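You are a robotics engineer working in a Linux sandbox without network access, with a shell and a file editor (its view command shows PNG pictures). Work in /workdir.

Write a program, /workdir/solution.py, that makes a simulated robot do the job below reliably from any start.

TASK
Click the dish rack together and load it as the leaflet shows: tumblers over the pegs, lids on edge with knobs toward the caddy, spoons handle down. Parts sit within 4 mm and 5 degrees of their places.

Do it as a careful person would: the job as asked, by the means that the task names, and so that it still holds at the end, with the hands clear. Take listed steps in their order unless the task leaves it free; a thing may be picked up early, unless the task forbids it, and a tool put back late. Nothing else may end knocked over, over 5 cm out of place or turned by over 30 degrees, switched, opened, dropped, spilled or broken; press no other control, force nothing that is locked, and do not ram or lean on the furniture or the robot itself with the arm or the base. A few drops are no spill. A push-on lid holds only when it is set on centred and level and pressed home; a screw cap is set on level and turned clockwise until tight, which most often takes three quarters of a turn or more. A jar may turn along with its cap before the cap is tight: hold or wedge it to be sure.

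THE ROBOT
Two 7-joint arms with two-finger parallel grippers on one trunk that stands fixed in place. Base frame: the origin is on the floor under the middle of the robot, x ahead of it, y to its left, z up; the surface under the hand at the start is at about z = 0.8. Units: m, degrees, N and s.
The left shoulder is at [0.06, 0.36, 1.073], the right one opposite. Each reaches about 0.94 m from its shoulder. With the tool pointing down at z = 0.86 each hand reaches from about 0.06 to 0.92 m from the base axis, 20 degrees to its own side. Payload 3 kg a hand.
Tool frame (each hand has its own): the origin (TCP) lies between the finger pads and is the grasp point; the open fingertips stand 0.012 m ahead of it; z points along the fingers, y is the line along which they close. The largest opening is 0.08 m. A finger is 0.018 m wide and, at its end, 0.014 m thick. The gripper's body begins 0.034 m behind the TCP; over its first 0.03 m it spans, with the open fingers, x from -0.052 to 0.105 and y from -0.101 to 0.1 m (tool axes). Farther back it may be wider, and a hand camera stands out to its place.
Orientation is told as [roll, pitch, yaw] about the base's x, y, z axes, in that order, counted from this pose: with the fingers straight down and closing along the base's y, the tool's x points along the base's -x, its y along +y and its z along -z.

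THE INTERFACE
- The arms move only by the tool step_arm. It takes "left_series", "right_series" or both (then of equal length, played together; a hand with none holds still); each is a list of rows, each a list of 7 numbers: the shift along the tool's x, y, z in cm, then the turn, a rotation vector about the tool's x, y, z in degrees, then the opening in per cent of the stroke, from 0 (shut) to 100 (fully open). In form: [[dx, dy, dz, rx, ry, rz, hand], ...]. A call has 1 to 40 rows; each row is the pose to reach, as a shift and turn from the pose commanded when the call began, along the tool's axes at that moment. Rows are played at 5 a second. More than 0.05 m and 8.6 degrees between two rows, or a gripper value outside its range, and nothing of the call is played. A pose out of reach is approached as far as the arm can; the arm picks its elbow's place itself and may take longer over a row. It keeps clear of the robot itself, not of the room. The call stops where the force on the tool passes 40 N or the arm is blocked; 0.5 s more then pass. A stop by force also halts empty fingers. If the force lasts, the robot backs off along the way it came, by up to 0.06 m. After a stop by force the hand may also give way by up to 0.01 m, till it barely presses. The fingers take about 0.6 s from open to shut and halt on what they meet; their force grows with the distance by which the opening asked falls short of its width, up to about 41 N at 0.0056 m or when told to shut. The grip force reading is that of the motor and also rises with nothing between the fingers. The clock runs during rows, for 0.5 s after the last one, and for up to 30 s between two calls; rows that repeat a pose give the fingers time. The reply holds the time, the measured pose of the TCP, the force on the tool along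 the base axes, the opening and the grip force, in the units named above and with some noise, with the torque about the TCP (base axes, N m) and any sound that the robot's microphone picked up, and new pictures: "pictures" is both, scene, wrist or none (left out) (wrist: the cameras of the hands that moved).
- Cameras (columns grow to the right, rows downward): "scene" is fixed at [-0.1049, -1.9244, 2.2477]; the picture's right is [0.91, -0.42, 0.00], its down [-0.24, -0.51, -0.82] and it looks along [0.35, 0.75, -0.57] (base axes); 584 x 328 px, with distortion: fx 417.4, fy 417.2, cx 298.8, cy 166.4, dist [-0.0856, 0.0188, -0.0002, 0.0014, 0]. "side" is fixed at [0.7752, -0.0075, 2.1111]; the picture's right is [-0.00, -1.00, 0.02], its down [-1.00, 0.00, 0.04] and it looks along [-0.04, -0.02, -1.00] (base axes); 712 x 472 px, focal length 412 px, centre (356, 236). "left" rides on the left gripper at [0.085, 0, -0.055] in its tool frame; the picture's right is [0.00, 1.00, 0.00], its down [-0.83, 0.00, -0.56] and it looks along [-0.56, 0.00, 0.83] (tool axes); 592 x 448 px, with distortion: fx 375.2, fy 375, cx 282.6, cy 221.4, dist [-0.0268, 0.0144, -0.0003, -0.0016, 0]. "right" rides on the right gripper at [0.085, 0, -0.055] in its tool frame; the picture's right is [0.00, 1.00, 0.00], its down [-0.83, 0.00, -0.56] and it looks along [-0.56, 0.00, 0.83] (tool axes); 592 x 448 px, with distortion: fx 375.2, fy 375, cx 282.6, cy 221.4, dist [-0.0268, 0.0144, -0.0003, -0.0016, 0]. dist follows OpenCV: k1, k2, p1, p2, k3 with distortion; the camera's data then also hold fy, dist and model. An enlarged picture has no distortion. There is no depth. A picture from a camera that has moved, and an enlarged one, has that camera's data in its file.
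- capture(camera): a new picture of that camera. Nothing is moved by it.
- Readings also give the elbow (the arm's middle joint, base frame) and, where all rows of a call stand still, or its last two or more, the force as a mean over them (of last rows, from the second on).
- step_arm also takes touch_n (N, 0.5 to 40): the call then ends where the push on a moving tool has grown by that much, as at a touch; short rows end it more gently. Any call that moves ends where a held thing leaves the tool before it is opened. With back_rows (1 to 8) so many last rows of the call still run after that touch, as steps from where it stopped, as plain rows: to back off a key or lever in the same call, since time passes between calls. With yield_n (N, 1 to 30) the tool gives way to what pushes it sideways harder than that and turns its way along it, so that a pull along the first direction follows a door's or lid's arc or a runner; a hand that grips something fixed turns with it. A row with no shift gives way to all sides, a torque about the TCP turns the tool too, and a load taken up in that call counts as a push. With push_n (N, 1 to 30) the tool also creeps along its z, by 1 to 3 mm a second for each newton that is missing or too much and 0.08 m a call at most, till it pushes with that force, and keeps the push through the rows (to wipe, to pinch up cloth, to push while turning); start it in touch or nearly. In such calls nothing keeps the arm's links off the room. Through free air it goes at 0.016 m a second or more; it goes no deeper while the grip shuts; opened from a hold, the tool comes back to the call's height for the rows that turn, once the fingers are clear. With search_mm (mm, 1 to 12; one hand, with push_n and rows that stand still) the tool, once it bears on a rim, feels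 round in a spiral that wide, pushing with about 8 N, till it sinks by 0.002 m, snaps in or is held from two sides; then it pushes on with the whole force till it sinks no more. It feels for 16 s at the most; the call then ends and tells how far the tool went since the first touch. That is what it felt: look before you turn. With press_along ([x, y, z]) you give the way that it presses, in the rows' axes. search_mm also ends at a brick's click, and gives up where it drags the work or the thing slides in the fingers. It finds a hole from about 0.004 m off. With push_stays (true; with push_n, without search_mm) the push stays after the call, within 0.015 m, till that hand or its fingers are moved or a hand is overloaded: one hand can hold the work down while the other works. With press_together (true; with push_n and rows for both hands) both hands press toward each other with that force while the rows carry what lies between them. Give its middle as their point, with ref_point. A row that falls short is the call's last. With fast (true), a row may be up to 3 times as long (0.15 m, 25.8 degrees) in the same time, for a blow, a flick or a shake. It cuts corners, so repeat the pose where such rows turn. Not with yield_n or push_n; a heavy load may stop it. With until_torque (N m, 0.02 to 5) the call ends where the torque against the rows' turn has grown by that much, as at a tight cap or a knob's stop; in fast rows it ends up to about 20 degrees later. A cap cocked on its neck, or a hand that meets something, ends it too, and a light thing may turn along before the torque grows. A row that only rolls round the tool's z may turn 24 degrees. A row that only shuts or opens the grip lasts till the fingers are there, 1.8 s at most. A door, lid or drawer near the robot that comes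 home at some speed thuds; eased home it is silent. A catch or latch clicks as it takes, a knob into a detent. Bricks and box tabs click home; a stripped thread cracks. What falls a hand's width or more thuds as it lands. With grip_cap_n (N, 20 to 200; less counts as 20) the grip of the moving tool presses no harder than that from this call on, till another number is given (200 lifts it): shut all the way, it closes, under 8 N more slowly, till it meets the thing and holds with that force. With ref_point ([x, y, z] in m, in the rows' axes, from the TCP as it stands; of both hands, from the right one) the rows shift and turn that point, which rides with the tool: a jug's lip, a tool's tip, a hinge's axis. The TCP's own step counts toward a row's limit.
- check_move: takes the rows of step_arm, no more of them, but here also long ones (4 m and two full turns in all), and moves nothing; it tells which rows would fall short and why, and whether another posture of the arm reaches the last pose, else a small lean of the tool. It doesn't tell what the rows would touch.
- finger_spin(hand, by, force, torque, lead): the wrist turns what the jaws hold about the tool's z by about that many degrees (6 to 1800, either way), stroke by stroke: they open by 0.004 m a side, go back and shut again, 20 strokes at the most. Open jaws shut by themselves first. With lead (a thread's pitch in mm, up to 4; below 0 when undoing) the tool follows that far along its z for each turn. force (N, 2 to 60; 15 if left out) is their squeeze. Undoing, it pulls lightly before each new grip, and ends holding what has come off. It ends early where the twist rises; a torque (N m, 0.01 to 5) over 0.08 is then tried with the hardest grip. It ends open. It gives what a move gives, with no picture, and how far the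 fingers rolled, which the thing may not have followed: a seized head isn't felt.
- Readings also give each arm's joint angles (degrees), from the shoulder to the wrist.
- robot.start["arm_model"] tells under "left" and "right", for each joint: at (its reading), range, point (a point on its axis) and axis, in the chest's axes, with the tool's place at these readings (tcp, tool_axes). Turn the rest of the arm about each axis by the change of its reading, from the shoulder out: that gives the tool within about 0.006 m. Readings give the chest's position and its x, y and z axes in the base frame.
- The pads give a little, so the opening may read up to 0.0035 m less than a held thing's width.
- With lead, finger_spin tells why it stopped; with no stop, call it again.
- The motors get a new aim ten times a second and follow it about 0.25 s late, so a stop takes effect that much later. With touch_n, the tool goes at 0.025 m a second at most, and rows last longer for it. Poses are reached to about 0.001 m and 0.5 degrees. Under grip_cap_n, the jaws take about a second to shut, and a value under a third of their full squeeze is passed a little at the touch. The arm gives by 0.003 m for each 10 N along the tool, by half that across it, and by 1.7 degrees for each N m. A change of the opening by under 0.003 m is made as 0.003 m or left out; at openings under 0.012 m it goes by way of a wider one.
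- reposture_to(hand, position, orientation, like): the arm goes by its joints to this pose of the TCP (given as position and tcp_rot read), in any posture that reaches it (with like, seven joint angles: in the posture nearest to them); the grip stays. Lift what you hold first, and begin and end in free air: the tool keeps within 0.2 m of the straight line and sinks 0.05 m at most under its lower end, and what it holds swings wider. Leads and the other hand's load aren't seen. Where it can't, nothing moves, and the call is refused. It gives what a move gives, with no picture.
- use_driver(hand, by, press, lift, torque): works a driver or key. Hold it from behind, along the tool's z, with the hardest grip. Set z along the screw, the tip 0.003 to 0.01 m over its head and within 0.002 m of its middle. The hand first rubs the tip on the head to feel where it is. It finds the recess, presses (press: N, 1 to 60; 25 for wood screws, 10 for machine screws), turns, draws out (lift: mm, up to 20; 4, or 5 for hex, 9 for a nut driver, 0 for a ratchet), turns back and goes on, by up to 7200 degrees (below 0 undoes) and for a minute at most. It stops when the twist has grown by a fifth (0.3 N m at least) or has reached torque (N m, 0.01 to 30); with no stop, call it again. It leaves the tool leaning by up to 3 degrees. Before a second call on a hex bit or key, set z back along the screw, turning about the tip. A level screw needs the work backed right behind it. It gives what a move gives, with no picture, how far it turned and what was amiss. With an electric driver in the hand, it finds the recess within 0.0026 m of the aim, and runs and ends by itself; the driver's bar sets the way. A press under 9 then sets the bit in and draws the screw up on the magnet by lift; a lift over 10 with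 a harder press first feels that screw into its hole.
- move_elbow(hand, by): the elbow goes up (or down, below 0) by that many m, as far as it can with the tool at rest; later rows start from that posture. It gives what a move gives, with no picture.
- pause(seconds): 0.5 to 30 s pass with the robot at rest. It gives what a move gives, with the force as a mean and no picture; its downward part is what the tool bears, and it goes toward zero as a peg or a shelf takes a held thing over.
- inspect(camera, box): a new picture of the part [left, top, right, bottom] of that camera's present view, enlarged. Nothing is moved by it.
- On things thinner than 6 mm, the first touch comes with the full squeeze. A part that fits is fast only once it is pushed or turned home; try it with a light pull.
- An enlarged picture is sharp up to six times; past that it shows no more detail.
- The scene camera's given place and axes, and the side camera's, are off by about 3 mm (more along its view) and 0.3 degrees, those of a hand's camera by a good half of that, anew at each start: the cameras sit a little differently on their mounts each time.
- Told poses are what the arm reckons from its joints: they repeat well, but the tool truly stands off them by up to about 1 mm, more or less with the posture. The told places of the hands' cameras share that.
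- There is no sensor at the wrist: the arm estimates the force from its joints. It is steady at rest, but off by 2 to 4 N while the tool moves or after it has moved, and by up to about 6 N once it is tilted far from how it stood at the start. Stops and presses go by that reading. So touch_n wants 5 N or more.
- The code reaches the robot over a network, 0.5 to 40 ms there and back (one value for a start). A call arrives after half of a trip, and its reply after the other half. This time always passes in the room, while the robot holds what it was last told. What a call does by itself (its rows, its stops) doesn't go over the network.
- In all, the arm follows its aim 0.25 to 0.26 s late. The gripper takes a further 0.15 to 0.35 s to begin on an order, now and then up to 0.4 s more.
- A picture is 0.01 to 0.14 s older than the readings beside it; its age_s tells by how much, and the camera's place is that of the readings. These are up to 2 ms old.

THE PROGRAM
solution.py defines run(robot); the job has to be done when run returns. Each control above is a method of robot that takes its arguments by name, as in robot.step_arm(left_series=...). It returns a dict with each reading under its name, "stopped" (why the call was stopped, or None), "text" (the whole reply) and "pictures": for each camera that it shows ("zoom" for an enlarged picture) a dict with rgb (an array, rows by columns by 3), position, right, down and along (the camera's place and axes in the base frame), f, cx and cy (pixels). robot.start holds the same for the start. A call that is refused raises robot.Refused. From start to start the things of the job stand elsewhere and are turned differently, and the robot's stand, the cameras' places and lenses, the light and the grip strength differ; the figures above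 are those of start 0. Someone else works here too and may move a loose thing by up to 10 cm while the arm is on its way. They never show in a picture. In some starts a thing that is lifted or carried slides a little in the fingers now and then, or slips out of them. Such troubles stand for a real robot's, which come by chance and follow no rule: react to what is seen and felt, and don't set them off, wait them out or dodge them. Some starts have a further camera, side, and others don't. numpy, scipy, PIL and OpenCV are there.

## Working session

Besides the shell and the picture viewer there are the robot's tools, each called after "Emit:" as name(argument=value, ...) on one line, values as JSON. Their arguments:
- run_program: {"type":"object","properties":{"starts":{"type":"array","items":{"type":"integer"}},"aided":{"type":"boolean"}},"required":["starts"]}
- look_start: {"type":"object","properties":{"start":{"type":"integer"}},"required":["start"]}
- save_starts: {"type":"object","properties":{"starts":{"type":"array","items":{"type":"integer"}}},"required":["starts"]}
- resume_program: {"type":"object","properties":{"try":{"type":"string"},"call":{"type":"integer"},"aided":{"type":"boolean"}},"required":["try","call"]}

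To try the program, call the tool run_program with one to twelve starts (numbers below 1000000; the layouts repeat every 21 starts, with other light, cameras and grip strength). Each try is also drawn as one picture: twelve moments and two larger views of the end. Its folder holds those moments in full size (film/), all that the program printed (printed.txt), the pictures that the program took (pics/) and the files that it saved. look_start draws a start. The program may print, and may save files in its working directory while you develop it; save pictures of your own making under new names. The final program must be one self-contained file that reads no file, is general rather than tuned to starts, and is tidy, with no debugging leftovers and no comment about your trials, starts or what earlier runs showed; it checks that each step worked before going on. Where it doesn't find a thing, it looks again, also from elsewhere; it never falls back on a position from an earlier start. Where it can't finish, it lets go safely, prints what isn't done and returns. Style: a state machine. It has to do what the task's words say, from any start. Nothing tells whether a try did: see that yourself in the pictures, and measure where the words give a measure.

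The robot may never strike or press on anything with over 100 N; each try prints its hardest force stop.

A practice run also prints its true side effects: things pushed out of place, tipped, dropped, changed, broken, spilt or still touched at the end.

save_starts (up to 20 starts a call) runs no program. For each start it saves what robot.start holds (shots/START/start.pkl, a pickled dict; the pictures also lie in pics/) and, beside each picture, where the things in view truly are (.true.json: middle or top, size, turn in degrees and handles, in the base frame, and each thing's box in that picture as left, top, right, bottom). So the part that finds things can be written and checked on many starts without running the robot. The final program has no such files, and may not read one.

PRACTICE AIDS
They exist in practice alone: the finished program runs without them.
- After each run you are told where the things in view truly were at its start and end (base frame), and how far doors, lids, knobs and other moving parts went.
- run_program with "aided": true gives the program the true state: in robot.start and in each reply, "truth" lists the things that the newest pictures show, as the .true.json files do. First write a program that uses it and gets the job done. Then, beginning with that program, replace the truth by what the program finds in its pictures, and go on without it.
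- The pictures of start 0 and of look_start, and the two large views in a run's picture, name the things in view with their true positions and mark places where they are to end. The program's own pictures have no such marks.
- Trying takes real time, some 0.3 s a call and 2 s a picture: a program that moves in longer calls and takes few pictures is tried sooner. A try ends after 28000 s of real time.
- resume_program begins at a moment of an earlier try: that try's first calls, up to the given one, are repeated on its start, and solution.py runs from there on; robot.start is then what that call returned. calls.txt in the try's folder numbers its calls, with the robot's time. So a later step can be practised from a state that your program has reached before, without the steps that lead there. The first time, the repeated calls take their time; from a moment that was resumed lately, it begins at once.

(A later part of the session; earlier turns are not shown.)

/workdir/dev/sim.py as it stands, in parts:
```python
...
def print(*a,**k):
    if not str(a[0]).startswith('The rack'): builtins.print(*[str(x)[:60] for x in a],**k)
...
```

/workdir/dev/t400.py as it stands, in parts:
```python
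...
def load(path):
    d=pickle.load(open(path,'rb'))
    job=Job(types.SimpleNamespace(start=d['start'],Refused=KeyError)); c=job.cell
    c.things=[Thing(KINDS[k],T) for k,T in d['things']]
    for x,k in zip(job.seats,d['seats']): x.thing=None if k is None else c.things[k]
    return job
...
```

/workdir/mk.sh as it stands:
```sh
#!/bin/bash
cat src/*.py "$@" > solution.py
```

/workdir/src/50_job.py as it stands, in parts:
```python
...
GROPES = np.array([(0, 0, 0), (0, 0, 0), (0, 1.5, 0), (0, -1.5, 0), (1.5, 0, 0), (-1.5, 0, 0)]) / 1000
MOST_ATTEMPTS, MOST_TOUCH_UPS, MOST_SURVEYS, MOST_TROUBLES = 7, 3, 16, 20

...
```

```bash
cd /workdir && ./mk.sh && awk '/#5[5-9][0-9] |#6[0-9][0-9] |TRUE [56][0-9][0-9]|STATE/' runs/074_start386/log.txt | awk '/#581 /{on=1} on' | grep -v '^STATE \(carry\|choose\|grasp\|insert\|check\)' | cut -c1-150 | sed 's/ r=\[[^]]*\]//' | head -90
```

```text
#581 spoon 3 r0/4 [754.3 -227.7 1044.8] [753.4 -235.0 966.4]
STATE approach spoon 3
  #582 t=939.9 l repo p=[0.5018, 0.0055, 1.3192] F=[0.2, 0.7, -0.9] w=0.0799
  #583 t=943.0 l repo p=[0.3721, 0.4987, 1.248] F=[1.6, 0.2, -0.9] w=0.0799
  #584 t=943.9 r repo p=[0.7482, -0.2898, 1.0636] F=[2.8, -0.7, -4.2] w=0.0799
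  #586 t=945.5 r step p=[0.752, -0.2536, 1.0604] F=[2.1, -1.4, -3.9] w=0.0304
  #588 t=946.9 r step p=[0.7538, -0.2355, 1.059] F=[2.3, -1.5, -3.4] w=0.0304
  #589 t=948.0 r step p=[0.7537, -0.2354, 1.059] F=[1.3, -1.3, -1.3] w=0.0116
      TRUE 589 step ('red-h', 755, -226, 1045, 4, 170) (16 listed)
  #590 t=948.8 r step p=[0.7534, -0.2351, 1.0629] F=[1.2, -1.6, -3.6] w=0.0116
      TRUE 590 step ('red-h', 754, -226, 1049, 4, 171) (16 listed)
  #591 t=951.5 r step p=[0.7539, -0.2451, 1.0627] F=[2.5, -1.5, -4.7] w=0.0116
      TRUE 591 step ('red-h', 755, -235, 1049, 2, 175) (16 listed)
  #592 t=952.5 r step p=[0.7536, -0.2455, 1.0726] F=[2.3, -1.8, -5.3] w=0.0116
      TRUE 592 step ('red-h', 755, -235, 1059, 2, 175) (16 listed)
  #593 t=953.8 r step p=[0.7537, -0.2457, 1.1772] F=[3.0, -2.4, -6.0] w=0.0116
  #594 t=954.6 r repo p=[0.7532, -0.2446, 1.1733] F=[2.3, -3.0, -4.5] w=0.0116
STATE align spoon 3
  #595 t=958.0 l repo p=[0.5048, 0.005, 1.3182] F=[1.1, 0.7, 0.3] w=0.0799
  #596 t=959.4 l repo p=[0.5486, -0.1605, 1.2243] F=[-0.9, 0.3, 0.6] w=0.0799
  #599 t=960.7 r step p=[0.7534, -0.2455, 1.1487] F=[3.8, -1.0, -3.7] w=0.0116
  #602 t=961.9 r step p=[0.754, -0.2472, 1.1497] F=[4.0, -1.6, -4.1] w=0.0116
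  #603 t=966.1 r step p=[0.7532, -0.2465, 1.0582] F=[2.6, -3.0, -2.9] w=0.0116
      TRUE 603 step ('red-h', 754, -236, 1045, 1, 175) (16 listed)
STATE release spoon 3
  #604 t=967.4 r step p=[0.7531, -0.2463, 1.0573] F=[2.2, -2.6, -5.6] w=0.0155
      TRUE 604 step ('red-h', 753, -235, 1045, 1, 176) (16 listed)
  #605 t=968.6 r step p=[0.7531, -0.2463, 1.0574] F=[2.1, -2.6, -5.6] w=0.0185
      TRUE 605 step ('red-h', 754, -235, 1045, 0, 176) (16 listed)
  #606 t=969.7 r step p=[0.7531, -0.2463, 1.0574] F=[2.1, -2.6, -5.6] w=0.0224
      TRUE 606 step ('red-h', 753, -235, 1045, 0, 176) (16 listed)
  #607 t=971.0 r step p=[0.7531, -0.2463, 1.0573] F=[2.1, -2.6, -5.6] w=0.0267
  #608 t=972.2 r step p=[0.7531, -0.2463, 1.0574] F=[2.1, -2.6, -5.5] w=0.0297
  #609 t=973.3 r step p=[0.7492, -0.3022, 1.0565] F=[2.8, -1.2, -3.3] w=0.0297
  #610 t=975.1 r step p=[0.7492, -0.3022, 1.0566] F=[2.6, -1.4, -3.3] w=0.0799
#581 spoon 3 r0/4 [0.1 0.8 -0.1] 1.9 
#581 spoon 3 r0/4 IN PLACE [0.8 1.9 1.9]
#612 spoon 4 r0/6 [507.7 -34.1 806.2] [713.7 -233.4 967.5]
STATE approach spoon 4
  #613 t=978.1 l repo p=[0.5043, 0.0041, 1.318] F=[0.6, 2.0, 0.2] w=0.0799
  #614 t=980.4 l repo p=[0.372, 0.4975, 1.2481] F=[0.9, -0.3, -0.9] w=0.0799
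  #615 t=982.9 r repo p=[0.6924, -0.2343, 1.2743] F=[3.6, -0.5, -3.3] w=0.0799
  #616 t=986.1 r repo p=[0.5779, -0.1004, 1.1367] F=[1.2, -0.7, -0.2] w=0.0799
  #617 t=987.6 r repo p=[0.5212, -0.0333, 0.8703] F=[3.0, 0.4, -0.7] w=0.0799
  #619 t=989.1 r step p=[0.5192, -0.0315, 0.8339] F=[3.6, 0.3, -0.1] w=0.03
  #621 t=990.6 r step p=[0.5205, -0.032, 0.8147] F=[1.4, 0.4, -1.7] w=0.03
  #622 t=991.7 r step p=[0.5205, -0.0321, 0.8146] F=[1.6, 0.3, -1.6] w=0.0116
  #623 t=992.5 r step p=[0.5201, -0.0324, 0.8244] F=[1.5, -0.8, -3.0] w=0.0116
  #624 t=993.8 r step p=[0.5203, -0.0325, 0.9298] F=[2.5, 0.0, -1.4] w=0.0116
  #625 t=996.5 r repo p=[0.5123, -0.2515, 1.0342] F=[1.0, 1.1, -2.1] w=0.0116
  #626 t=999.4 r repo p=[0.6023, -0.592, 0.9514] F=[2.1, -1.1, -2.9] w=0.0116
  #627 t=1001.8 r repo p=[0.7133, -0.2444, 1.1742] F=[4.0, -0.8, -5.2] w=0.0116
STATE align spoon 4
  #628 t=1005.5 l repo p=[0.5093, -0.1586, 1.2256] F=[-0.1, 0.7, 0.9] w=0.0799
  #631 t=1007.7 r step p=[0.7073, -0.2469, 1.1472] F=[3.0, -2.0, -5.1] w=0.0116
  #634 t=1008.9 r step p=[0.7077, -0.2488, 1.146] F=[2.8, -1.5, -5.1] w=0.0116
  #635 t=1013.0 r step p=[0.7076, -0.2488, 1.0558] F=[1.7, -2.0, -0.3] w=0.0116
      TRUE 635 step ('red-h', 709, -239, 1045, 6, 177) (16 listed)
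STATE release spoon 4
  #636 t=1014.0 r step p=[0.708, -0.2487, 1.0561] F=[3.7, -1.5, -1.1] w=0.0294
      TRUE 636 step ('large', 764, -27, 1040, 92, 174) ('rack ', 760, -80, 979, 0, 176) ('red-h', 708, -239, 1045, 5, 172) ('red-h', 750, -235, 1045, 
  #637 t=1015.1 r step p=[0.7041, -0.3032, 1.0543] F=[3.8, -1.1, -5.6] w=0.0294
      TRUE 637 step ('large', 764, -27, 1039, 93, 174) ('rack ', 760, -81, 979, 0, 176) ('red-h', 709, -222, 1045, 4, 176) ('red-h', 750, -226, 1045, 
  #638 t=1016.4 r step p=[0.7043, -0.3035, 1.0541] F=[4.0, -1.5, -5.5] w=0.0795
#612 spoon 4 r0/6 [-1.2 9.8 -0.3] 7.2 
#612 spoon 4 r0/6 askew [9.9 7.2 7.2]
#640 spoon 4 r0/5 [712.4 -225.4 1043.6] [712.6 -234.2 965.8]
STATE approach spoon 4
  #641 t=1026.7 l repo p=[0.427, 0.4506, 1.3002] F=[0.5, -0.6, -0.8] w=0.0799
  #642 t=1027.9 l repo p=[0.3725, 0.4977, 1.2484] F=[1.9, 0.2, 0.7] w=0.0799
  #643 t=1028.8 r repo p=[0.7071, -0.2879, 1.0616] F=[1.0, -3.7, -4.2] w=0.0795
  #645 t=1030.5 r step p=[0.7092, -0.2506, 1.061] F=[1.2, -2.2, -4.0] w=0.0304
  #647 t=1031.8 r step p=[0.712, -0.2334, 1.0573] F=[1.4, -3.2, -4.8] w=0.0304
  #648 t=1033.0 r step p=[0.711, -0.233, 1.0575] F=[2.1, -3.4, -4.8] w=0.0112
      TRUE 648 step ('red-h', 712, -223, 1045, 4, 176) ('red-h', 754, -226, 1045, 3, 176) ('spoon', 751, -234, 1003, 0, 176) (16 listed)
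  #649 t=1033.7 r step p=[0.7119, -0.2332, 1.0616] F=[3.6, -1.3, -5.4] w=0.0112
      TRUE 649 step ('red-h', 713, -223, 1049, 4, 176) (16 listed)
  #650 t=1036.5 r step p=[0.712, -0.2446, 1.0615] F=[2.8, -1.1, -4.6] w=0.0112
      TRUE 650 step ('red-h', 713, -233, 1050, 3, 176) (16 listed)
  #651 t=1037.2 r step p=[0.7123, -0.2445, 1.0714] F=[2.1, -1.4, -3.5] w=0.0112
  #652 t=1038.5 r step p=[0.7126, -0.2451, 1.1761] F=[2.0, -2.2, -4.6] w=0.0112
  #653 t=1039.4 r repo p=[0.7127, -0.244, 1.1723] F=[1.8, -1.9, -3.9] w=0.0112
STATE align spoon 4
  #654 t=1043.1 l repo p=[0.5086, -0.1599, 1.2237] F=[0.1, 0.0, -0.2] w=0.0799
  #657 t=1044.5 r step p=[0.7115, -0.2453, 1.1475] F=[1.8, -0.6, -4.2] w=0.0112
  #660 t=1045.7 r step p=[0.7106, -0.2447, 1.1465] F=[2.2, -0.6, -4.9] w=0.0112
  #661 t=1049.8 r step p=[0.7114, -0.2452, 1.0563] F=[2.6, -1.6, -2.7] w=0.0112
      TRUE 661 step ('red-h', 712, -234, 1045, 1, 177) (16 listed)
STATE release spoon 4
  #662 t=1051.1 r step p=[0.7113, -0.2453, 1.0563] F=[2.8, -1.7, -4.1] w=0.0152
```

```bash
cd /workdir && grep -l 'IN PLACE' runs/*/printed.txt | tr '\n' ' '; echo; for f in $(grep -l 'IN PLACE' runs/*/printed.txt | grep -v 074_); do echo $f; grep 'spoon.*IN PLACE\|REVIEW.*s1' $f | sed 's/REVIEW.* s1/REVIEW s1/' | cut -c1-130; done | tail -70
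```

```text
runs/063_start342/printed.txt runs/063_start344/printed.txt runs/063_start345/printed.txt runs/063_start346/printed.txt runs/064_start342/printed.txt runs/064_start344/printed.txt runs/064_start345/printed.txt runs/064_start349/printed.txt runs/074_start379/printed.txt runs/074_start386/printed.txt runs/074_start390/printed.txt runs/074_start392/printed.txt 
runs/063_start342/printed.txt
#571 spoon 4 r10/7 IN PLACE [7.9 6.5 6.5]
REVIEW s1 10.0/6.9/6.9 s2 2.0/0.2/1.7 s3 9.3/7.0/7.0 s4 7.6/5.7/5.8 s5 2.5/0.1/1.7 | true 91 92 92 93 0 7 0
runs/063_start344/printed.txt
#527 spoon 1 r0/6 IN PLACE [0.3 0.7 0.7]
#609 spoon 3 r10/7 IN PLACE [4.2 0.6 0.9]
REVIEW s1 0.9/0.7/0.8 s2 0.8/0.4/2.0 s3 3.7/0.3/1.5 s4 7.5/6.6/6.6 s5 8.8/6.3/6.3 | true 91 91 87 92 92 0 7 6
runs/063_start345/printed.txt
#576 spoon 2 r0/5 IN PLACE [9.1 8.8 8.9]
#598 spoon 2 r10/8 IN PLACE [7.8 4.8 4.9]
#619 spoon 2 r0/5 IN PLACE [0.9 0.3 1.2]
REVIEW s1 1.1/0.8/1.5 s2 1.1/0.5/0.6 s3 1.3/0.5/0.5 s4 8.7/7.1/7.1 s5 1.5/0.0/1.1 | true 91 91 91 91 0 7 0
runs/063_start346/printed.txt
#467 spoon 1 r0/8 IN PLACE [7.8 6.0 6.8]
#490 spoon 1 r0/8 IN PLACE [3.0 0.5 4.0]
#625 spoon 5 r0/4 IN PLACE [3.2 0.3 0.6]
REVIEW s1 4.6/0.1/3.3 s2 9.2/6.6/6.6 s3 1.0/0.3/0.3 s4 1.2/0.4/1.0 s5 2.3/0.2/0.6 | true 91 91 91 90 6 0 0
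runs/064_start342/printed.txt
#490 spoon 1 r11/8 IN PLACE [3.4 0.5 2.1]
#547 spoon 2 r11/9 IN PLACE [2.2 0.9 1.2]
#603 spoon 3 r11/7 IN PLACE [2.3 0.6 0.7]
#659 spoon 4 r0/4 IN PLACE [1.1 0.2 0.7]
#715 spoon 5 r11/6 IN PLACE [0.7 0.7 1.2]
REVIEW s1 10.0/7.6/7.8 s2 3.4/0.1/0.5 s3 2.6/0.4/0.5 s4 1.7/0.5/0.5 s5 2.0/0.7/0.9 | true 91 93 94 91 7 0 0
runs/064_start344/printed.txt
#582 spoon 1 r0/6 IN PLACE [0.6 0.6 0.7]
#668 spoon 3 r11/7 IN PLACE [0.8 0.2 1.0]
#725 spoon 4 r0/5 IN PLACE [2.3 0.8 0.9]
#781 spoon 5 r0/5 IN PLACE [1.3 1.2 1.2]
REVIEW s1 0.7/0.8/1.2 s2 8.4/7.0/7.0 s3 0.4/0.5/0.5 s4 8.8/6.3/6.3 s5 2.9/0.7/1.0 | true 92 94 92 44 93 0 6 0
#823 spoon 2 r0/5 IN PLACE [0.7 0.4 0.4]
#848 spoon 4 r0/5 IN PLACE [2.0 0.7 0.9]
REVIEW s1 0.8/0.8/1.5 s2 0.9/0.1/0.3 s3 0.3/0.2/0.4 s4 1.7/0.3/0.6 s5 2.5/0.8/1.4 | true 92 94 92 44 93 0 0 0
runs/064_start345/printed.txt
#562 spoon 2 r0/5 IN PLACE [0.9 0.2 0.3]
#648 spoon 4 r11/7 IN PLACE [0.7 0.3 0.9]
#705 spoon 5 r0/4 IN PLACE [0.8 0.9 1.1]
REVIEW s1 2.0/0.5/0.5 s2 0.8/0.6/0.6 s3 1.1/0.3/0.6 s4 1.2/0.4/1.0 s5 2.4/0.4/1.3 | true 92 93 91 90 0 0 0
runs/064_start349/printed.txt
#503 spoon 1 r0/6 IN PLACE [7.3 5.4 5.4]
#528 spoon 1 r0/6 IN PLACE [2.3 0.6 0.7]
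#582 spoon 2 r0/5 IN PLACE [7.4 4.8 4.8]
#607 spoon 2 r0/5 IN PLACE [2.3 0.0 0.5]
#717 spoon 5 r0/5 IN PLACE [1.0 0.4 0.7]
REVIEW s1 6.2/5.3/5.4 s2 3.3/0.7/0.9 s3 2.5/0.3/0.3 s4 2.5/0.6/0.7 s5 1.3/0.5/2.9 | true 93 93 95 94 0 0 0
#756 spoon 1 r0/6 IN PLACE [7.2 5.4 5.4]
REVIEW s1 6.3/5.7/5.8 s2 3.4/0.1/0.2 s3 3.0/0.3/0.5 s4 3.0/0.7/1.0 s5 1.3/0.4/2.8 | true 93 93 95 94 0 0 0
```

```bash
cd /workdir && grep -n 'tumbler [1-6] [lr]' runs/074_start379/log.txt | cut -c1-120; ls runs/074_start379/pics/*.png | sed 's/.*\///;s/.png//' | sort -n | tail -8 | tr '\n' ' '; python - <<'EOF'
import pickle,glob
for f in sorted(glob.glob('/workdir/runs/074_start379/rec/0*.pkl'))[-12:]:
    d=pickle.load(open(f,'rb'))
    print(f.split('/')[-1],sorted({(t['centre'][0],t['centre'][1],t['centre'][2],t['tilt']) for v in d['views'] for t in v['truth'] if 'tumbler' in t['name'] and t['centre'][0]>0.78 and t['centre'][1]>0}))
EOF
```

```text
153:#123 tumbler 1 r4/3 [565.3 -419.9 843.9] [815.4 26.1 811.0]
212:#123 tumbler 1 r4/3 [0.9 1.2 0.3] 0.3 
214:#148 tumbler 2 r5/3 [470.1 -418.7 843.9] [808.9 -73.6 811.0]
256:#148 tumbler 2 r5/3 [-0.1 -0.3 0.6] 0.1 
258:#174 tumbler 3 r1/3 [563.9 -524.6 843.7] [801.9 -172.6 811.0]
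303:#174 tumbler 3 r1/3 [0.5 0.0 0.4] 0.2 
305:#201 tumbler 4 r2/3 [468.9 -523.2 843.3] [719.6 33.3 811.0]
350:#201 tumbler 4 r2/3 [0.1 0.0 -0.1] 0.5 
352:#228 tumbler 5 r1/1 [562.6 -629.7 843.8] [713.0 -67.2 811.0]
395:#228 tumbler 5 r1/1 [-0.3 -0.3 0.1] 0.3 
397:#253 tumbler 6 r7/2 [467.5 -628.5 843.6] [705.9 -166.8 811.0]
430:#253 tumbler 6 r7/2 [0.2 0.7 1.4] 0.1 
873_right 878_left 881_left 885_right 887_right 889_left 890_right 891_scene 0750_approach_spoon.pkl [(0.815, 0.027, 0.854, 180)]
0752_approach_spoon.pkl [(0.815, 0.027, 0.854, 180)]
0761_align_spoon.pkl [(0.815, 0.027, 0.854, 180)]
0764_align_spoon.pkl [(0.815, 0.027, 0.854, 180)]
0771_check_spoon.pkl [(0.815, 0.027, 0.854, 180)]
0777_review_basket.pkl [(0.815, 0.027, 0.854, 180)]
0789_approach_lid.pkl [(0.815, 0.027, 0.854, 180)]
0791_approach_lid.pkl [(0.815, 0.027, 0.854, 180)]
0800_align_lid.pkl [(0.815, 0.027, 0.854, 180)]
0803_align_lid.pkl [(0.815, 0.027, 0.854, 180)]
0814_check_lid.pkl [(0.815, 0.027, 0.854, 180)]
0820_review_basket.pkl [(0.815, 0.027, 0.854, 180)]
```

```bash
cd /workdir && sed -i 's/^MOST_ATTEMPTS, MOST_TOUCH_UPS, MOST_SURVEYS, MOST_TROUBLES = 7, 3, 16, 20/MOST_ATTEMPTS, MOST_TOUCH_UPS, MOST_SURVEYS, MOST_TROUBLES = 7, 5, 16, 20/' src/50_job.py && ./mk.sh && diff solution.py sol_v16.py; cp solution.py sol_v17.py; cp -r src src_v17; python -c "import runpy;print(runpy.run_path('solution.py')['run'])"
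```

```text
376c376
< SQUARE = (0.005, 4.0, 8.0)
---
> SQUARE = (0.005, 5.0, 8.0)
1546c1546
< HANDS_APART, LIFT_IN_PLACE, JAW_STEP = 0.012, 0.004, 0.0032
---
> HANDS_APART, LIFT_IN_PLACE = 0.012, 0.004
1754c1754
< MOST_ATTEMPTS, MOST_TOUCH_UPS, MOST_SURVEYS, MOST_TROUBLES = 7, 5, 16, 20
---
> MOST_ATTEMPTS, MOST_TOUCH_UPS, MOST_SURVEYS, MOST_TROUBLES = 7, 3, 16, 20
1977c1977
<         """Let go and draw the hand back. A righted thing is let go by small steps, lest it fall against its seat."""
---
>         """Let go and draw the hand back."""
1979,1981c1979
<         steps = max(int((move.leave.grip.opening - arm.width) / JAW_STEP), 1) if move.in_place else 1
<         for opening in np.linspace(arm.width, move.leave.grip.opening, steps + 1)[1:]:
<             arm.set_jaws(opening)
---
>         arm.set_jaws(move.leave.grip.opening)
<function run at 0x7f4013d1d6c0>
```

Emit:
run_program(starts=[402,403,404,405,406,407,408,409,410,411,412,413], aided=false)

```text
start 402: the program ran to its end; ended at 1060 s after 649 calls; force stops 0; side effects: none; picture: runs/075_start402/film.png
truly, at the start (base frame, m): rack base middle [0.797, -0.098, 0.829], turned -163.0 degrees; small tumbler middle [0.467, -0.405, 0.844], turned -91.0 degrees; small tumbler middle [0.464, -0.51, 0.844], turned -91.0 degrees; small tumbler middle [0.461, -0.615, 0.844], turned -91.0 degrees; small tumbler middle [0.562, -0.408, 0.844], turned -91.0 degrees; small tumbler middle [0.559, -0.513, 0.844], turned -91.0 degrees; small tumbler middle [0.556, -0.618, 0.844], turned -91.0 degrees; rack basket middle [0.726, 0.358, 0.837], turned 177.0 degrees; large washed lid middle [0.856, -0.43, 0.823], turned -91.0 degrees; large washed lid middle [0.851, -0.615, 0.823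], turned -91.0 degrees; small washed lid middle [0.686, -0.431, 0.823], turned -91.0 degrees; small washed lid middle [0.682, -0.596, 0.823], turned -91.0 degrees; spoon caddy middle [0.517, 0.431, 0.842], turned -63.0 degrees; red-handled spoon middle [0.5, 0.044, 0.805], turned 92.0 degrees; red-handled spoon middle [0.526, -0.021, 0.805], turned 100.0 degrees; red-handled spoon middle [0.516, -0.099, 0.805], turned 99.0 degrees
truly, at the end (base frame, m): rack base middle [0.76, -0.099, 0.829], turned 176.0 degrees; small tumbler middle [0.809, -0.103, 0.854], turned 9.0 degrees; small tumbler middle [0.721, 0.005, 0.854], turned -82.0 degrees; small tumbler middle [0.705, -0.195, 0.854], turned 22.0 degrees; small tumbler middle [0.816, -0.003, 0.854], turned -156.0 degrees; small tumbler middle [0.801, -0.202, 0.854], turned -6.0 degrees; small tumbler middle [0.712, -0.096, 0.854], turned -79.0 degrees; rack basket middle [0.76, -0.1, 0.979], turned 176.0 degrees; large washed lid middle [0.77, 0.024, 1.04], turned 176.0 degrees; large washed lid middle [0.764, -0.046, 1.04], turned 175.0 degrees; small washed lid middle [0.759, -0.115, 1.023], turned 175.0 degrees; small washed lid middle [0.754, -0.185, 1.023], turned 170.0 degrees; spoon caddy middle [0.748, -0.256, 1.003], turned 176.0 degrees; red-handled spoon middle [0.667, -0.248, 1.045], turned 176.0 degrees; red-handled spoon middle [0.707, -0.251, 1.045], turned 176.0 degrees; red-handled spoon middle [0.747, -0.254, 1.045], turned 176.0 degrees
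The rack is clicked together and loaded.

start 403: the program ran to its end; ended at 1069 s after 656 calls; force stops 0; side effects: none; picture: runs/075_start403/film.png
truly, at the start (base frame, m): rack base middle [0.736, -0.169, 0.829], turned -175.0 degrees; small tumbler middle [0.477, -0.473, 0.844], turned -89.0 degrees; small tumbler middle [0.48, -0.578, 0.844], turned -89.0 degrees; small tumbler middle [0.482, -0.683, 0.844], turned -89.0 degrees; small tumbler middle [0.572, -0.471, 0.844], turned -89.0 degrees; small tumbler middle [0.575, -0.576, 0.844], turned -89.0 degrees; small tumbler middle [0.577, -0.681, 0.844], turned -89.0 degrees; rack basket middle [0.919, 0.285, 0.837], turned -25.0 degrees; large washed lid middle [0.867, -0.48, 0.823], turned -89.0 degrees; large washed lid middle [0.872, -0.665, 0.823], turned -89.0 degrees; small washed lid middle [0.698, -0.489, 0.823], turned -89.0 degrees; small washed lid middle [0.712, -0.685, 0.823], turned 84.0 degrees; spoon caddy middle [0.537, 0.394, 0.842], turned -158.0 degrees; red-handled spoon middle [0.496, -0.016, 0.805], turned 103.0 degrees; red-handled spoon middle [0.507, -0.089, 0.805], turned 91.0 degrees; red-handled spoon middle [0.499, -0.152, 0.805], turned 83.0 degrees
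truly, at the end (base frame, m): rack base middle [0.76, -0.11, 0.829], turned 176.0 degrees; small tumbler middle [0.808, -0.113, 0.854], turned 13.0 degrees; small tumbler middle [0.719, -0.007, 0.854], turned -77.0 degrees; small tumbler middle [0.705, -0.206, 0.854], turned 12.0 degrees; small tumbler middle [0.816, -0.014, 0.854], turned -154.0 degrees; small tumbler middle [0.801, -0.212, 0.854], turned -6.0 degrees; small tumbler middle [0.712, -0.107, 0.854], turned -75.0 degrees; rack basket middle [0.76, -0.111, 0.979], turned 176.0 degrees; large washed lid middle [0.769, 0.013, 1.04], turned 175.0 degrees; large washed lid middle [0.764, -0.056, 1.04], turned 174.0 degrees; small washed lid middle [0.759, -0.126, 1.023], turned 176.0 degrees; small washed lid middle [0.754, -0.196, 1.023], turned -9.0 degrees; spoon caddy middle [0.748, -0.265, 1.003], turned 176.0 degrees; red-handled spoon middle [0.67, -0.26, 1.045], turned 176.0 degrees; red-handled spoon middle [0.71, -0.263, 1.045], turned 177.0 degrees; red-handled spoon middle [0.75, -0.265, 1.045], turned 176.0 degrees
approach: the small lid is no longer where it was
The rack is clicked together and loaded.

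start 404: the program ran to its end; ended at 1180 s after 736 calls; force stops 0; side effects: none; picture: runs/075_start404/film.png
truly, at the start (base frame, m): rack base middle [0.813, -0.056, 0.829], turned -79.0 degrees; small tumbler middle [0.463, -0.438, 0.844], turned -87.0 degrees; small tumbler middle [0.468, -0.543, 0.844], turned -87.0 degrees; small tumbler middle [0.473, -0.648, 0.844], turned -87.0 degrees; small tumbler middle [0.557, -0.433, 0.844], turned -87.0 degrees; small tumbler middle [0.563, -0.538, 0.844], turned -87.0 degrees; small tumbler middle [0.568, -0.643, 0.844], turned -87.0 degrees; rack basket middle [0.944, 0.342, 0.837], turned -57.0 degrees; large washed lid middle [0.848, -0.325, 0.822], turned 7.0 degrees; large washed lid middle [0.867, -0.663, 0.823], turned -171.0 degrees; small washed lid middle [0.683, -0.447, 0.823], turned -87.0 degrees; small washed lid middle [0.675, -0.626, 0.823], turned -175.0 degrees; spoon caddy middle [0.494, 0.451, 0.842], turned 52.0 degrees; red-handled spoon middle [0.495, 0.025, 0.805], turned 98.0 degrees; red-handled spoon middle [0.52, -0.048, 0.805], turned 94.0 degrees; red-handled spoon middle [0.507, -0.115, 0.805], turned 88.0 degrees
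truly, at the end (base frame, m): rack base middle [0.762, -0.049, 0.829], turned -4.0 degrees; small tumbler middle [0.809, -0.052, 0.854], turned 13.0 degrees; small tumbler middle [0.72, 0.053, 0.854], turned -76.0 degrees; small tumbler middle [0.707, -0.147, 0.854], turned 16.0 degrees; small tumbler middle [0.817, 0.049, 0.854], turned -167.0 degrees; small tumbler middle [0.804, -0.152, 0.854], turned -15.0 degrees; small tumbler middle [0.714, -0.046, 0.854], turned -63.0 degrees; rack basket middle [0.762, -0.05, 0.979], turned 176.0 degrees; large washed lid middle [0.77, 0.074, 1.04], turned 166.0 degrees; large washed lid middle [0.766, 0.004, 1.04], turned 177.0 degrees; small washed lid middle [0.761, -0.065, 1.023], turned 176.0 degrees; small washed lid middle [0.757, -0.135, 1.023], turned 177.0 degrees; spoon caddy middle [0.751, -0.205, 1.003], turned -3.0 degrees; red-handled spoon middle [0.672, -0.202, 1.045], turned 177.0 degrees; red-handled spoon middle [0.713, -0.202, 1.045], turned 178.0 degrees; red-handled spoon middle [0.751, -0.206, 1.045], turned 178.0 degrees
grasp: the large lid has left the hand
grasp: the spoon has left the hand
The rack is clicked together and loaded.

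start 405: the program ran to its end; ended at 1088 s after 673 calls; force stops 0; side effects: none; picture: runs/075_start405/film.png
truly, at the start (base frame, m): rack base middle [0.884, -0.117, 0.829], turned 109.0 degrees; small tumbler middle [0.457, -0.474, 0.844], turned -91.0 degrees; small tumbler middle [0.455, -0.579, 0.844], turned -91.0 degrees; small tumbler middle [0.453, -0.684, 0.844], turned -91.0 degrees; small tumbler middle [0.552, -0.476, 0.844], turned -91.0 degrees; small tumbler middle [0.55, -0.581, 0.844], turned -91.0 degrees; small tumbler middle [0.548, -0.686, 0.844], turned -91.0 degrees; rack basket middle [0.906, 0.239, 0.837], turned 75.0 degrees; large washed lid middle [0.846, -0.497, 0.823], turned -91.0 degrees; large washed lid middle [0.856, -0.677, 0.823], turned 84.0 degrees; small washed lid middle [0.676, -0.499, 0.823], turned -91.0 degrees; small washed lid middle [0.656, -0.692, 0.823], turned -94.0 degrees; spoon caddy middle [0.527, 0.317, 0.842], turned 164.0 degrees; red-handled spoon middle [0.538, -0.071, 0.805], turned 94.0 degrees; red-handled spoon middle [0.547, -0.143, 0.805], turned 85.0 degrees; red-handled spoon middle [0.509, -0.21, 0.805], turned 89.0 degrees
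truly, at the end (base frame, m): rack base middle [0.77, -0.111, 0.829], turned -4.0 degrees; small tumbler middle [0.818, -0.114, 0.854], turned 11.0 degrees; small tumbler middle [0.73, -0.007, 0.854], turned -80.0 degrees; small tumbler middle [0.714, -0.207, 0.854], turned 24.0 degrees; small tumbler middle [0.826, -0.014, 0.854], turned -155.0 degrees; small tumbler middle [0.811, -0.214, 0.854], turned -125.0 degrees; small tumbler middle [0.723, -0.107, 0.854], turned -65.0 degrees; rack basket middle [0.77, -0.112, 0.979], turned 176.0 degrees; large washed lid middle [0.78, 0.012, 1.04], turned 176.0 degrees; large washed lid middle [0.774, -0.058, 1.04], turned -6.0 degrees; small washed lid middle [0.769, -0.127, 1.023], turned 173.0 degrees; small washed lid middle [0.764, -0.197, 1.023], turned 166.0 degrees; spoon caddy middle [0.759, -0.267, 1.003], turned 176.0 degrees; red-handled spoon middle [0.681, -0.261, 1.045], turned 175.0 degrees; red-handled spoon middle [0.798, -0.27, 1.045], turned 175.0 degrees; red-handled spoon middle [0.76, -0.267, 1.045], turned 176.0 degrees
grasp: the small lid has left the hand
The rack is clicked together and loaded.

start 406: the program ran to its end; ended at 1010 s after 626 calls; force stops 0; side effects: none; picture: runs/075_start406/film.png
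truly, at the start (base frame, m): rack base middle [0.881, -0.051, 0.829], turned 87.0 degrees; small tumbler middle [0.469, -0.415, 0.844], turned -88.0 degrees; small tumbler middle [0.473, -0.52, 0.844], turned -88.0 degrees; small tumbler middle [0.477, -0.625, 0.844], turned -88.0 degrees; small tumbler middle [0.564, -0.412, 0.844], turned -88.0 degrees; small tumbler middle [0.568, -0.516, 0.844], turned -88.0 degrees; small tumbler middle [0.572, -0.621, 0.844], turned -88.0 degrees; rack basket middle [0.844, 0.265, 0.837], turned 104.0 degrees; large washed lid middle [0.86, -0.416, 0.823], turned -88.0 degrees; large washed lid middle [0.866, -0.601, 0.823], turned -88.0 degrees; small washed lid middle [0.69, -0.427, 0.823], turned -88.0 degrees; small washed lid middle [0.696, -0.592, 0.823], turned -88.0 degrees; spoon caddy middle [0.506, 0.419, 0.842], turned -63.0 degrees; red-handled spoon middle [0.512, 0.03, 0.805], turned 90.0 degrees; red-handled spoon middle [0.52, -0.027, 0.805], turned 84.0 degrees; red-handled spoon middle [0.543, -0.098, 0.805], turned 100.0 degrees
truly, at the end (base frame, m): rack base middle [0.781, -0.1, 0.829], turned 0.0 degrees; small tumbler middle [0.829, -0.098, 0.854], turned 17.0 degrees; small tumbler middle [0.734, 0.001, 0.854], turned -87.0 degrees; small tumbler middle [0.732, -0.199, 0.854], turned 19.0 degrees; small tumbler middle [0.829, 0.001, 0.854], turned -163.0 degrees; small tumbler middle [0.828, -0.2, 0.854], turned -12.0 degrees; small tumbler middle [0.733, -0.1, 0.854], turned -75.0 degrees; rack basket middle [0.781, -0.101, 0.979], turned 180.0 degrees; large washed lid middle [0.782, 0.024, 1.04], turned 180.0 degrees; large washed lid middle [0.781, -0.046, 1.04], turned 178.0 degrees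; small washed lid middle [0.781, -0.115, 1.023], turned 179.0 degrees; small washed lid middle [0.78, -0.185, 1.023], turned 176.0 degrees; spoon caddy middle [0.78, -0.257, 1.003], turned 180.0 degrees; red-handled spoon middle [0.699, -0.255, 1.045], turned 180.0 degrees; red-handled spoon middle [0.739, -0.256, 1.045], turned 180.0 degrees; red-handled spoon middle [0.779, -0.256, 1.045], turned -180.0 degrees
The rack is clicked together and loaded.

start 407: the program ran to its end; ended at 1044 s after 652 calls; force stops 0; side effects: none; picture: runs/075_start407/film.png
truly, at the start (base frame, m): rack base middle [0.725, -0.098, 0.829], turned -180.0 degrees; small tumbler middle [0.466, -0.378, 0.844], turned -92.0 degrees; small tumbler middle [0.463, -0.483, 0.844], turned -92.0 degrees; small tumbler middle [0.46, -0.588, 0.844], turned -92.0 degrees; small tumbler middle [0.561, -0.381, 0.844], turned -92.0 degrees; small tumbler middle [0.558, -0.486, 0.844], turned -92.0 degrees; small tumbler middle [0.555, -0.591, 0.844], turned -92.0 degrees; rack basket middle [0.814, 0.363, 0.837], turned 162.0 degrees; large washed lid middle [0.855, -0.404, 0.823], turned -92.0 degrees; large washed lid middle [0.85, -0.589, 0.823], turned -92.0 degrees; small washed lid middle [0.697, -0.371, 0.823], turned -7.0 degrees; small washed lid middle [0.68, -0.569, 0.823], turned -92.0 degrees; spoon caddy middle [0.565, 0.466, 0.842], turned -66.0 degrees; red-handled spoon middle [0.509, 0.036, 0.805], turned 82.0 degrees; red-handled spoon middle [0.509, -0.032, 0.805], turned 94.0 degrees; red-handled spoon middle [0.504, -0.105, 0.805], turned 93.0 degrees
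truly, at the end (base frame, m): rack base middle [0.76, -0.078, 0.829], turned 176.0 degrees; small tumbler middle [0.807, -0.081, 0.854], turned 4.0 degrees; small tumbler middle [0.72, 0.025, 0.854], turned -101.0 degrees; small tumbler middle [0.704, -0.175, 0.854], turned 12.0 degrees; small tumbler middle [0.815, 0.019, 0.854], turned -155.0 degrees; small tumbler middle [0.801, -0.181, 0.854], turned -9.0 degrees; small tumbler middle [0.712, -0.075, 0.854], turned -82.0 degrees; rack basket middle [0.76, -0.079, 0.979], turned 176.0 degrees; large washed lid middle [0.768, 0.045, 1.04], turned 177.0 degrees; large washed lid middle [0.763, -0.025, 1.04], turned 176.0 degrees; small washed lid middle [0.759, -0.094, 1.023], turned 174.0 degrees; small washed lid middle [0.754, -0.164, 1.023], turned 175.0 degrees; spoon caddy middle [0.75, -0.235, 1.003], turned 176.0 degrees; red-handled spoon middle [0.669, -0.229, 1.045], turned 177.0 degrees; red-handled spoon middle [0.71, -0.232, 1.045], turned 176.0 degrees; red-handled spoon middle [0.75, -0.236, 1.045], turned 176.0 degrees
carry: the tumbler has left the hand
The rack is clicked together and loaded.

start 408: the program ran to its end; ended at 1241 s after 769 calls; force stops 0; side effects: none; picture: runs/075_start408/film.png
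truly, at the start (base frame, m): rack base middle [0.801, -0.079, 0.829], turned 174.0 degrees; small tumbler middle [0.472, -0.402, 0.844], turned -88.0 degrees; small tumbler middle [0.474, -0.507, 0.844], turned -88.0 degrees; small tumbler middle [0.477, -0.612, 0.844], turned -88.0 degrees; small tumbler middle [0.566, -0.4, 0.844], turned -88.0 degrees; small tumbler middle [0.569, -0.505, 0.844], turned -88.0 degrees; small tumbler middle [0.572, -0.61, 0.844], turned -88.0 degrees; rack basket middle [0.89, 0.345, 0.837], turned -179.0 degrees; large washed lid middle [0.862, -0.407, 0.823], turned -88.0 degrees; large washed lid middle [0.869, -0.666, 0.823], turned -179.0 degrees; small washed lid middle [0.692, -0.381, 0.823], turned -178.0 degrees; small washed lid middle [0.696, -0.581, 0.823], turned -88.0 degrees; spoon caddy middle [0.593, 0.481, 0.842], turned -138.0 degrees; red-handled spoon middle [0.562, 0.023, 0.805], turned 82.0 degrees; red-handled spoon middle [0.52, -0.039, 0.805], turned 88.0 degrees; red-handled spoon middle [0.491, -0.099, 0.805], turned 86.0 degrees
truly, at the end (base frame, m): rack base middle [0.77, -0.088, 0.829], turned 176.0 degrees; small tumbler middle [0.818, -0.09, 0.854], turned 11.0 degrees; small tumbler middle [0.729, 0.015, 0.854], turned -77.0 degrees; small tumbler middle [0.715, -0.185, 0.854], turned 26.0 degrees; small tumbler middle [0.825, 0.009, 0.854], turned -167.0 degrees; small tumbler middle [0.812, -0.19, 0.854], turned -18.0 degrees; small tumbler middle [0.723, -0.085, 0.854], turned -79.0 degrees; rack basket middle [0.771, -0.088, 0.979], turned 177.0 degrees; large washed lid middle [0.778, 0.035, 1.04], turned 176.0 degrees; large washed lid middle [0.774, -0.035, 1.04], turned 178.0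 degrees; small washed lid middle [0.769, -0.103, 1.023], turned -6.0 degrees; small washed lid middle [0.766, -0.173, 1.023], turned 174.0 degrees; spoon caddy middle [0.761, -0.244, 1.003], turned 176.0 degrees; red-handled spoon middle [0.681, -0.237, 1.045], turned 177.0 degrees; red-handled spoon middle [0.722, -0.24, 1.045], turned 177.0 degrees; red-handled spoon middle [0.762, -0.243, 1.045], turned 176.0 degrees
grasp: the basket has left the hand
grasp: the small lid has left the hand
The rack is clicked together and loaded.

start 409: the program ran to its end; ended at 1076 s after 685 calls; force stops 0; side effects: none; picture: runs/075_start409/film.png
truly, at the start (base frame, m): rack base middle [0.833, -0.039, 0.829], turned -104.0 degrees; small tumbler middle [0.45, -0.441, 0.844], turned -90.0 degrees; small tumbler middle [0.451, -0.546, 0.844], turned -90.0 degrees; small tumbler middle [0.452, -0.651, 0.844], turned -90.0 degrees; small tumbler middle [0.545, -0.44, 0.844], turned -90.0 degrees; small tumbler middle [0.546, -0.545, 0.844], turned -90.0 degrees; small tumbler middle [0.547, -0.65, 0.844], turned -90.0 degrees; rack basket middle [0.845, 0.35, 0.837], turned -176.0 degrees; large washed lid middle [0.86, -0.335, 0.822], turned -86.0 degrees; large washed lid middle [0.842, -0.637, 0.823], turned -90.0 degrees; small washed lid middle [0.7, -0.362, 0.823], turned 1.0 degrees; small washed lid middle [0.672, -0.624, 0.823], turned -90.0 degrees; spoon caddy middle [0.543, 0.402, 0.842], turned 81.0 degrees; red-handled spoon middle [0.509, 0.029, 0.805], turned 94.0 degrees; red-handled spoon middle [0.523, -0.045, 0.805], turned 95.0 degrees; red-handled spoon middle [0.525, -0.11, 0.805], turned 84.0 degrees
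truly, at the end (base frame, m): rack base middle [0.759, -0.05, 0.829], turned 176.0 degrees; small tumbler middle [0.807, -0.053, 0.854], turned 12.0 degrees; small tumbler middle [0.718, 0.053, 0.854], turned -81.0 degrees; small tumbler middle [0.704, -0.148, 0.854], turned 26.0 degrees; small tumbler middle [0.814, 0.048, 0.854], turned -169.0 degrees; small tumbler middle [0.8, -0.153, 0.854], turned -4.0 degrees; small tumbler middle [0.711, -0.047, 0.854], turned -64.0 degrees; rack basket middle [0.76, -0.051, 0.979], turned 176.0 degrees; large washed lid middle [0.768, 0.073, 1.04], turned 176.0 degrees; large washed lid middle [0.763, 0.003, 1.04], turned 175.0 degrees; small washed lid middle [0.759, -0.066, 1.023], turned -2.0 degrees; small washed lid middle [0.754, -0.136, 1.023], turned 170.0 degrees; spoon caddy middle [0.748, -0.206, 1.003], turned -4.0 degrees; red-handled spoon middle [0.671, -0.201, 1.045], turned 177.0 degrees; red-handled spoon middle [0.749, -0.207, 1.045], turned 177.0 degrees; red-handled spoon middle [0.711, -0.203, 1.045], turned 176.0 degrees
approach: the spoon is no longer where it was
The rack is clicked together and loaded.

start 410: the program ran to its end; ended at 1121 s after 694 calls; force stops 0; side effects: none; picture: runs/075_start410/film.png
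truly, at the start (base frame, m): rack base middle [0.785, -0.135, 0.829], turned -172.0 degrees; small tumbler middle [0.47, -0.467, 0.844], turned -88.0 degrees; small tumbler middle [0.473, -0.572, 0.844], turned -88.0 degrees; small tumbler middle [0.477, -0.677, 0.844], turned -88.0 degrees; small tumbler middle [0.565, -0.464, 0.844], turned -88.0 degrees; small tumbler middle [0.568, -0.569, 0.844], turned -88.0 degrees; small tumbler middle [0.572, -0.674, 0.844], turned -88.0 degrees; rack basket middle [0.899, 0.313, 0.837], turned -84.0 degrees; large washed lid middle [0.86, -0.469, 0.823], turned -88.0 degrees; large washed lid middle [0.866, -0.654, 0.823], turned -88.0 degrees; small washed lid middle [0.687, -0.45, 0.823], turned 70.0 degrees; small washed lid middle [0.689, -0.623, 0.823], turned -102.0 degrees; spoon caddy middle [0.576, 0.383, 0.842], turned -151.0 degrees; red-handled spoon middle [0.525, -0.017, 0.805], turned 101.0 degrees; red-handled spoon middle [0.485, -0.098, 0.805], turned 87.0 degrees; red-handled spoon middle [0.533, -0.154, 0.805], turned 89.0 degrees
truly, at the end (base frame, m): rack base middle [0.761, -0.099, 0.829], turned 176.0 degrees; small tumbler middle [0.809, -0.103, 0.854], turned -2.0 degrees; small tumbler middle [0.72, 0.005, 0.854], turned -78.0 degrees; small tumbler middle [0.706, -0.194, 0.854], turned 12.0 degrees; small tumbler middle [0.816, -0.002, 0.854], turned -153.0 degrees; small tumbler middle [0.803, -0.203, 0.854], turned -123.0 degrees; small tumbler middle [0.713, -0.096, 0.854], turned -65.0 degrees; rack basket middle [0.761, -0.099, 0.979], turned 176.0 degrees; large washed lid middle [0.77, 0.024, 1.04], turned 175.0 degrees; large washed lid middle [0.765, -0.045, 1.04], turned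 175.0 degrees; small washed lid middle [0.76, -0.114, 1.023], turned -5.0 degrees; small washed lid middle [0.755, -0.184, 1.023], turned 171.0 degrees; spoon caddy middle [0.75, -0.255, 1.003], turned 176.0 degrees; red-handled spoon middle [0.669, -0.25, 1.045], turned 176.0 degrees; red-handled spoon middle [0.711, -0.251, 1.045], turned 176.0 degrees; red-handled spoon middle [0.829, -0.261, 1.045], turned 176.0 degrees
grasp: the panel has left the hand
approach: the tumbler is no longer where it was
The rack is clicked together and loaded.

start 411: the program ran to its end; ended at 1253 s after 784 calls; force stops 0; side effects: none; picture: runs/075_start411/film.png
truly, at the start (base frame, m): rack base middle [0.738, -0.05, 0.829], turned 180.0 degrees; small tumbler middle [0.47, -0.35, 0.844], turned -88.0 degrees; small tumbler middle [0.473, -0.455, 0.844], turned -88.0 degrees; small tumbler middle [0.476, -0.56, 0.844], turned -88.0 degrees; small tumbler middle [0.565, -0.347, 0.844], turned -88.0 degrees; small tumbler middle [0.568, -0.452, 0.844], turned -88.0 degrees; small tumbler middle [0.571, -0.557, 0.844], turned -88.0 degrees; rack basket middle [0.907, 0.381, 0.837], turned -170.0 degrees; large washed lid middle [0.861, -0.354, 0.823], turned -88.0 degrees; large washed lid middle [0.866, -0.539, 0.823], turned -88.0 degrees; small washed lid middle [0.691, -0.364, 0.823], turned -88.0 degrees; small washed lid middle [0.699, -0.605, 0.823], turned 93.0 degrees; spoon caddy middle [0.55, 0.454, 0.842], turned -19.0 degrees; red-handled spoon middle [0.519, 0.115, 0.805], turned 99.0 degrees; red-handled spoon middle [0.52, 0.026, 0.805], turned 84.0 degrees; red-handled spoon middle [0.496, -0.057, 0.805], turned 92.0 degrees
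truly, at the end (base frame, m): rack base middle [0.759, -0.051, 0.829], turned 176.0 degrees; small tumbler middle [0.806, -0.055, 0.854], turned -28.0 degrees; small tumbler middle [0.719, 0.052, 0.854], turned -108.0 degrees; small tumbler middle [0.704, -0.148, 0.854], turned 12.0 degrees; small tumbler middle [0.815, 0.046, 0.854], turned -171.0 degrees; small tumbler middle [0.8, -0.153, 0.854], turned -136.0 degrees; small tumbler middle [0.712, -0.048, 0.854], turned -11.0 degrees; rack basket middle [0.76, -0.052, 0.979], turned 176.0 degrees; large washed lid middle [0.767, 0.072, 1.04], turned 176.0 degrees; large washed lid middle [0.763, 0.003, 1.04], turned 176.0 degrees; small washed lid middle [0.758, -0.067, 1.023], turned 176.0 degrees; small washed lid middle [0.754, -0.136, 1.023], turned -6.0 degrees; spoon caddy middle [0.75, -0.208, 1.003], turned 176.0 degrees; red-handled spoon middle [0.672, -0.203, 1.045], turned 176.0 degrees; red-handled spoon middle [0.712, -0.203, 1.045], turned 177.0 degrees; red-handled spoon middle [0.751, -0.207, 1.045], turned 177.0 degrees
approach: the tumbler is no longer where it was
grasp: the spoon has left the hand
The rack is clicked together and loaded.

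start 412: the program ran to its end; ended at 1078 s after 662 calls; force stops 0; side effects: none; picture: runs/075_start412/film.png
truly, at the start (base frame, m): rack base middle [0.756, -0.013, 0.829], turned 6.0 degrees; small tumbler middle [0.453, -0.325, 0.844], turned -88.0 degrees; small tumbler middle [0.456, -0.43, 0.844], turned -88.0 degrees; small tumbler middle [0.46, -0.534, 0.844], turned -88.0 degrees; small tumbler middle [0.548, -0.322, 0.844], turned -88.0 degrees; small tumbler middle [0.551, -0.426, 0.844], turned -88.0 degrees; small tumbler middle [0.555, -0.531, 0.844], turned -88.0 degrees; rack basket middle [0.924, 0.425, 0.837], turned -44.0 degrees; large washed lid middle [0.843, -0.327, 0.823], turned -88.0 degrees; large washed lid middle [0.868, -0.584, 0.823], turned 180.0 degrees; small washed lid middle [0.673, -0.337, 0.823], turned -88.0 degrees; small washed lid middle [0.679, -0.502, 0.823], turned -88.0 degrees; spoon caddy middle [0.424, 0.364, 0.842], turned 93.0 degrees; red-handled spoon middle [0.522, 0.148, 0.805], turned 90.0 degrees; red-handled spoon middle [0.505, 0.091, 0.805], turned 83.0 degrees; red-handled spoon middle [0.495, 0.024, 0.805], turned 94.0 degrees
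truly, at the end (base frame, m): rack base middle [0.762, -0.02, 0.829], turned -4.0 degrees; small tumbler middle [0.81, -0.024, 0.854], turned -34.0 degrees; small tumbler middle [0.722, 0.083, 0.854], turned 9.0 degrees; small tumbler middle [0.706, -0.115, 0.854], turned 26.0 degrees; small tumbler middle [0.818, 0.077, 0.854], turned 12.0 degrees; small tumbler middle [0.802, -0.122, 0.854], turned -5.0 degrees; small tumbler middle [0.715, -0.016, 0.854], turned 13.0 degrees; rack basket middle [0.762, -0.021, 0.979], turned 176.0 degrees; large washed lid middle [0.771, 0.103, 1.04], turned 176.0 degrees; large washed lid middle [0.767, 0.033, 1.04], turned 177.0 degrees; small washed lid middle [0.761, -0.036, 1.023], turned 172.0 degrees; small washed lid middle [0.756, -0.106, 1.023], turned 172.0 degrees; spoon caddy middle [0.751, -0.177, 1.003], turned -4.0 degrees; red-handled spoon middle [0.671, -0.171, 1.045], turned 175.0 degrees; red-handled spoon middle [0.711, -0.174, 1.045], turned 176.0 degrees; red-handled spoon middle [0.751, -0.175, 1.045], turned 176.0 degrees
approach: the small lid is no longer where it was
The rack is clicked together and loaded.

start 413: the program ran to its end; ended at 999 s after 617 calls; force stops 0; side effects: none; picture: runs/075_start413/film.png
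truly, at the start (base frame, m): rack base middle [0.807, -0.172, 0.829], turned -7.0 degrees; small tumbler middle [0.468, -0.446, 0.844], turned -91.0 degrees; small tumbler middle [0.467, -0.55, 0.844], turned -91.0 degrees; small tumbler middle [0.465, -0.655, 0.844], turned -91.0 degrees; small tumbler middle [0.563, -0.447, 0.844], turned -91.0 degrees; small tumbler middle [0.562, -0.552, 0.844], turned -91.0 degrees; small tumbler middle [0.56, -0.657, 0.844], turned -91.0 degrees; rack basket middle [0.868, 0.289, 0.837], turned -166.0 degrees; large washed lid middle [0.85, -0.49, 0.823], turned -180.0 degrees; large washed lid middle [0.856, -0.706, 0.823], turned 178.0 degrees; small washed lid middle [0.689, -0.489, 0.823], turned 93.0 degrees; small washed lid middle [0.693, -0.753, 0.823], turned -96.0 degrees; spoon caddy middle [0.547, 0.39, 0.842], turned -179.0 degrees; red-handled spoon middle [0.488, -0.022, 0.805], turned 82.0 degrees; red-handled spoon middle [0.534, -0.089, 0.805], turned 87.0 degrees; red-handled spoon middle [0.553, -0.149, 0.805], turned 94.0 degrees
truly, at the end (base frame, m): rack base middle [0.771, -0.119, 0.829], turned -4.0 degrees; small tumbler middle [0.819, -0.123, 0.854], turned 11.0 degrees; small tumbler middle [0.73, -0.016, 0.854], turned -79.0 degrees; small tumbler middle [0.716, -0.216, 0.854], turned 22.0 degrees; small tumbler middle [0.825, -0.022, 0.854], turned -154.0 degrees; small tumbler middle [0.812, -0.222, 0.854], turned -20.0 degrees; small tumbler middle [0.724, -0.117, 0.854], turned -63.0 degrees; rack basket middle [0.77, -0.12, 0.979], turned 176.0 degrees; large washed lid middle [0.778, 0.003, 1.04], turned 179.0 degrees; large washed lid middle [0.774, -0.066, 1.04], turned 178.0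 degrees; small washed lid middle [0.77, -0.135, 1.023], turned -4.0 degrees; small washed lid middle [0.765, -0.205, 1.023], turned 175.0 degrees; spoon caddy middle [0.761, -0.276, 1.003], turned 176.0 degrees; red-handled spoon middle [0.68, -0.27, 1.045], turned 177.0 degrees; red-handled spoon middle [0.721, -0.272, 1.045], turned 177.0 degrees; red-handled spoon middle [0.8, -0.277, 1.045], turned 177.0 degrees
The rack is clicked together and loaded.
```

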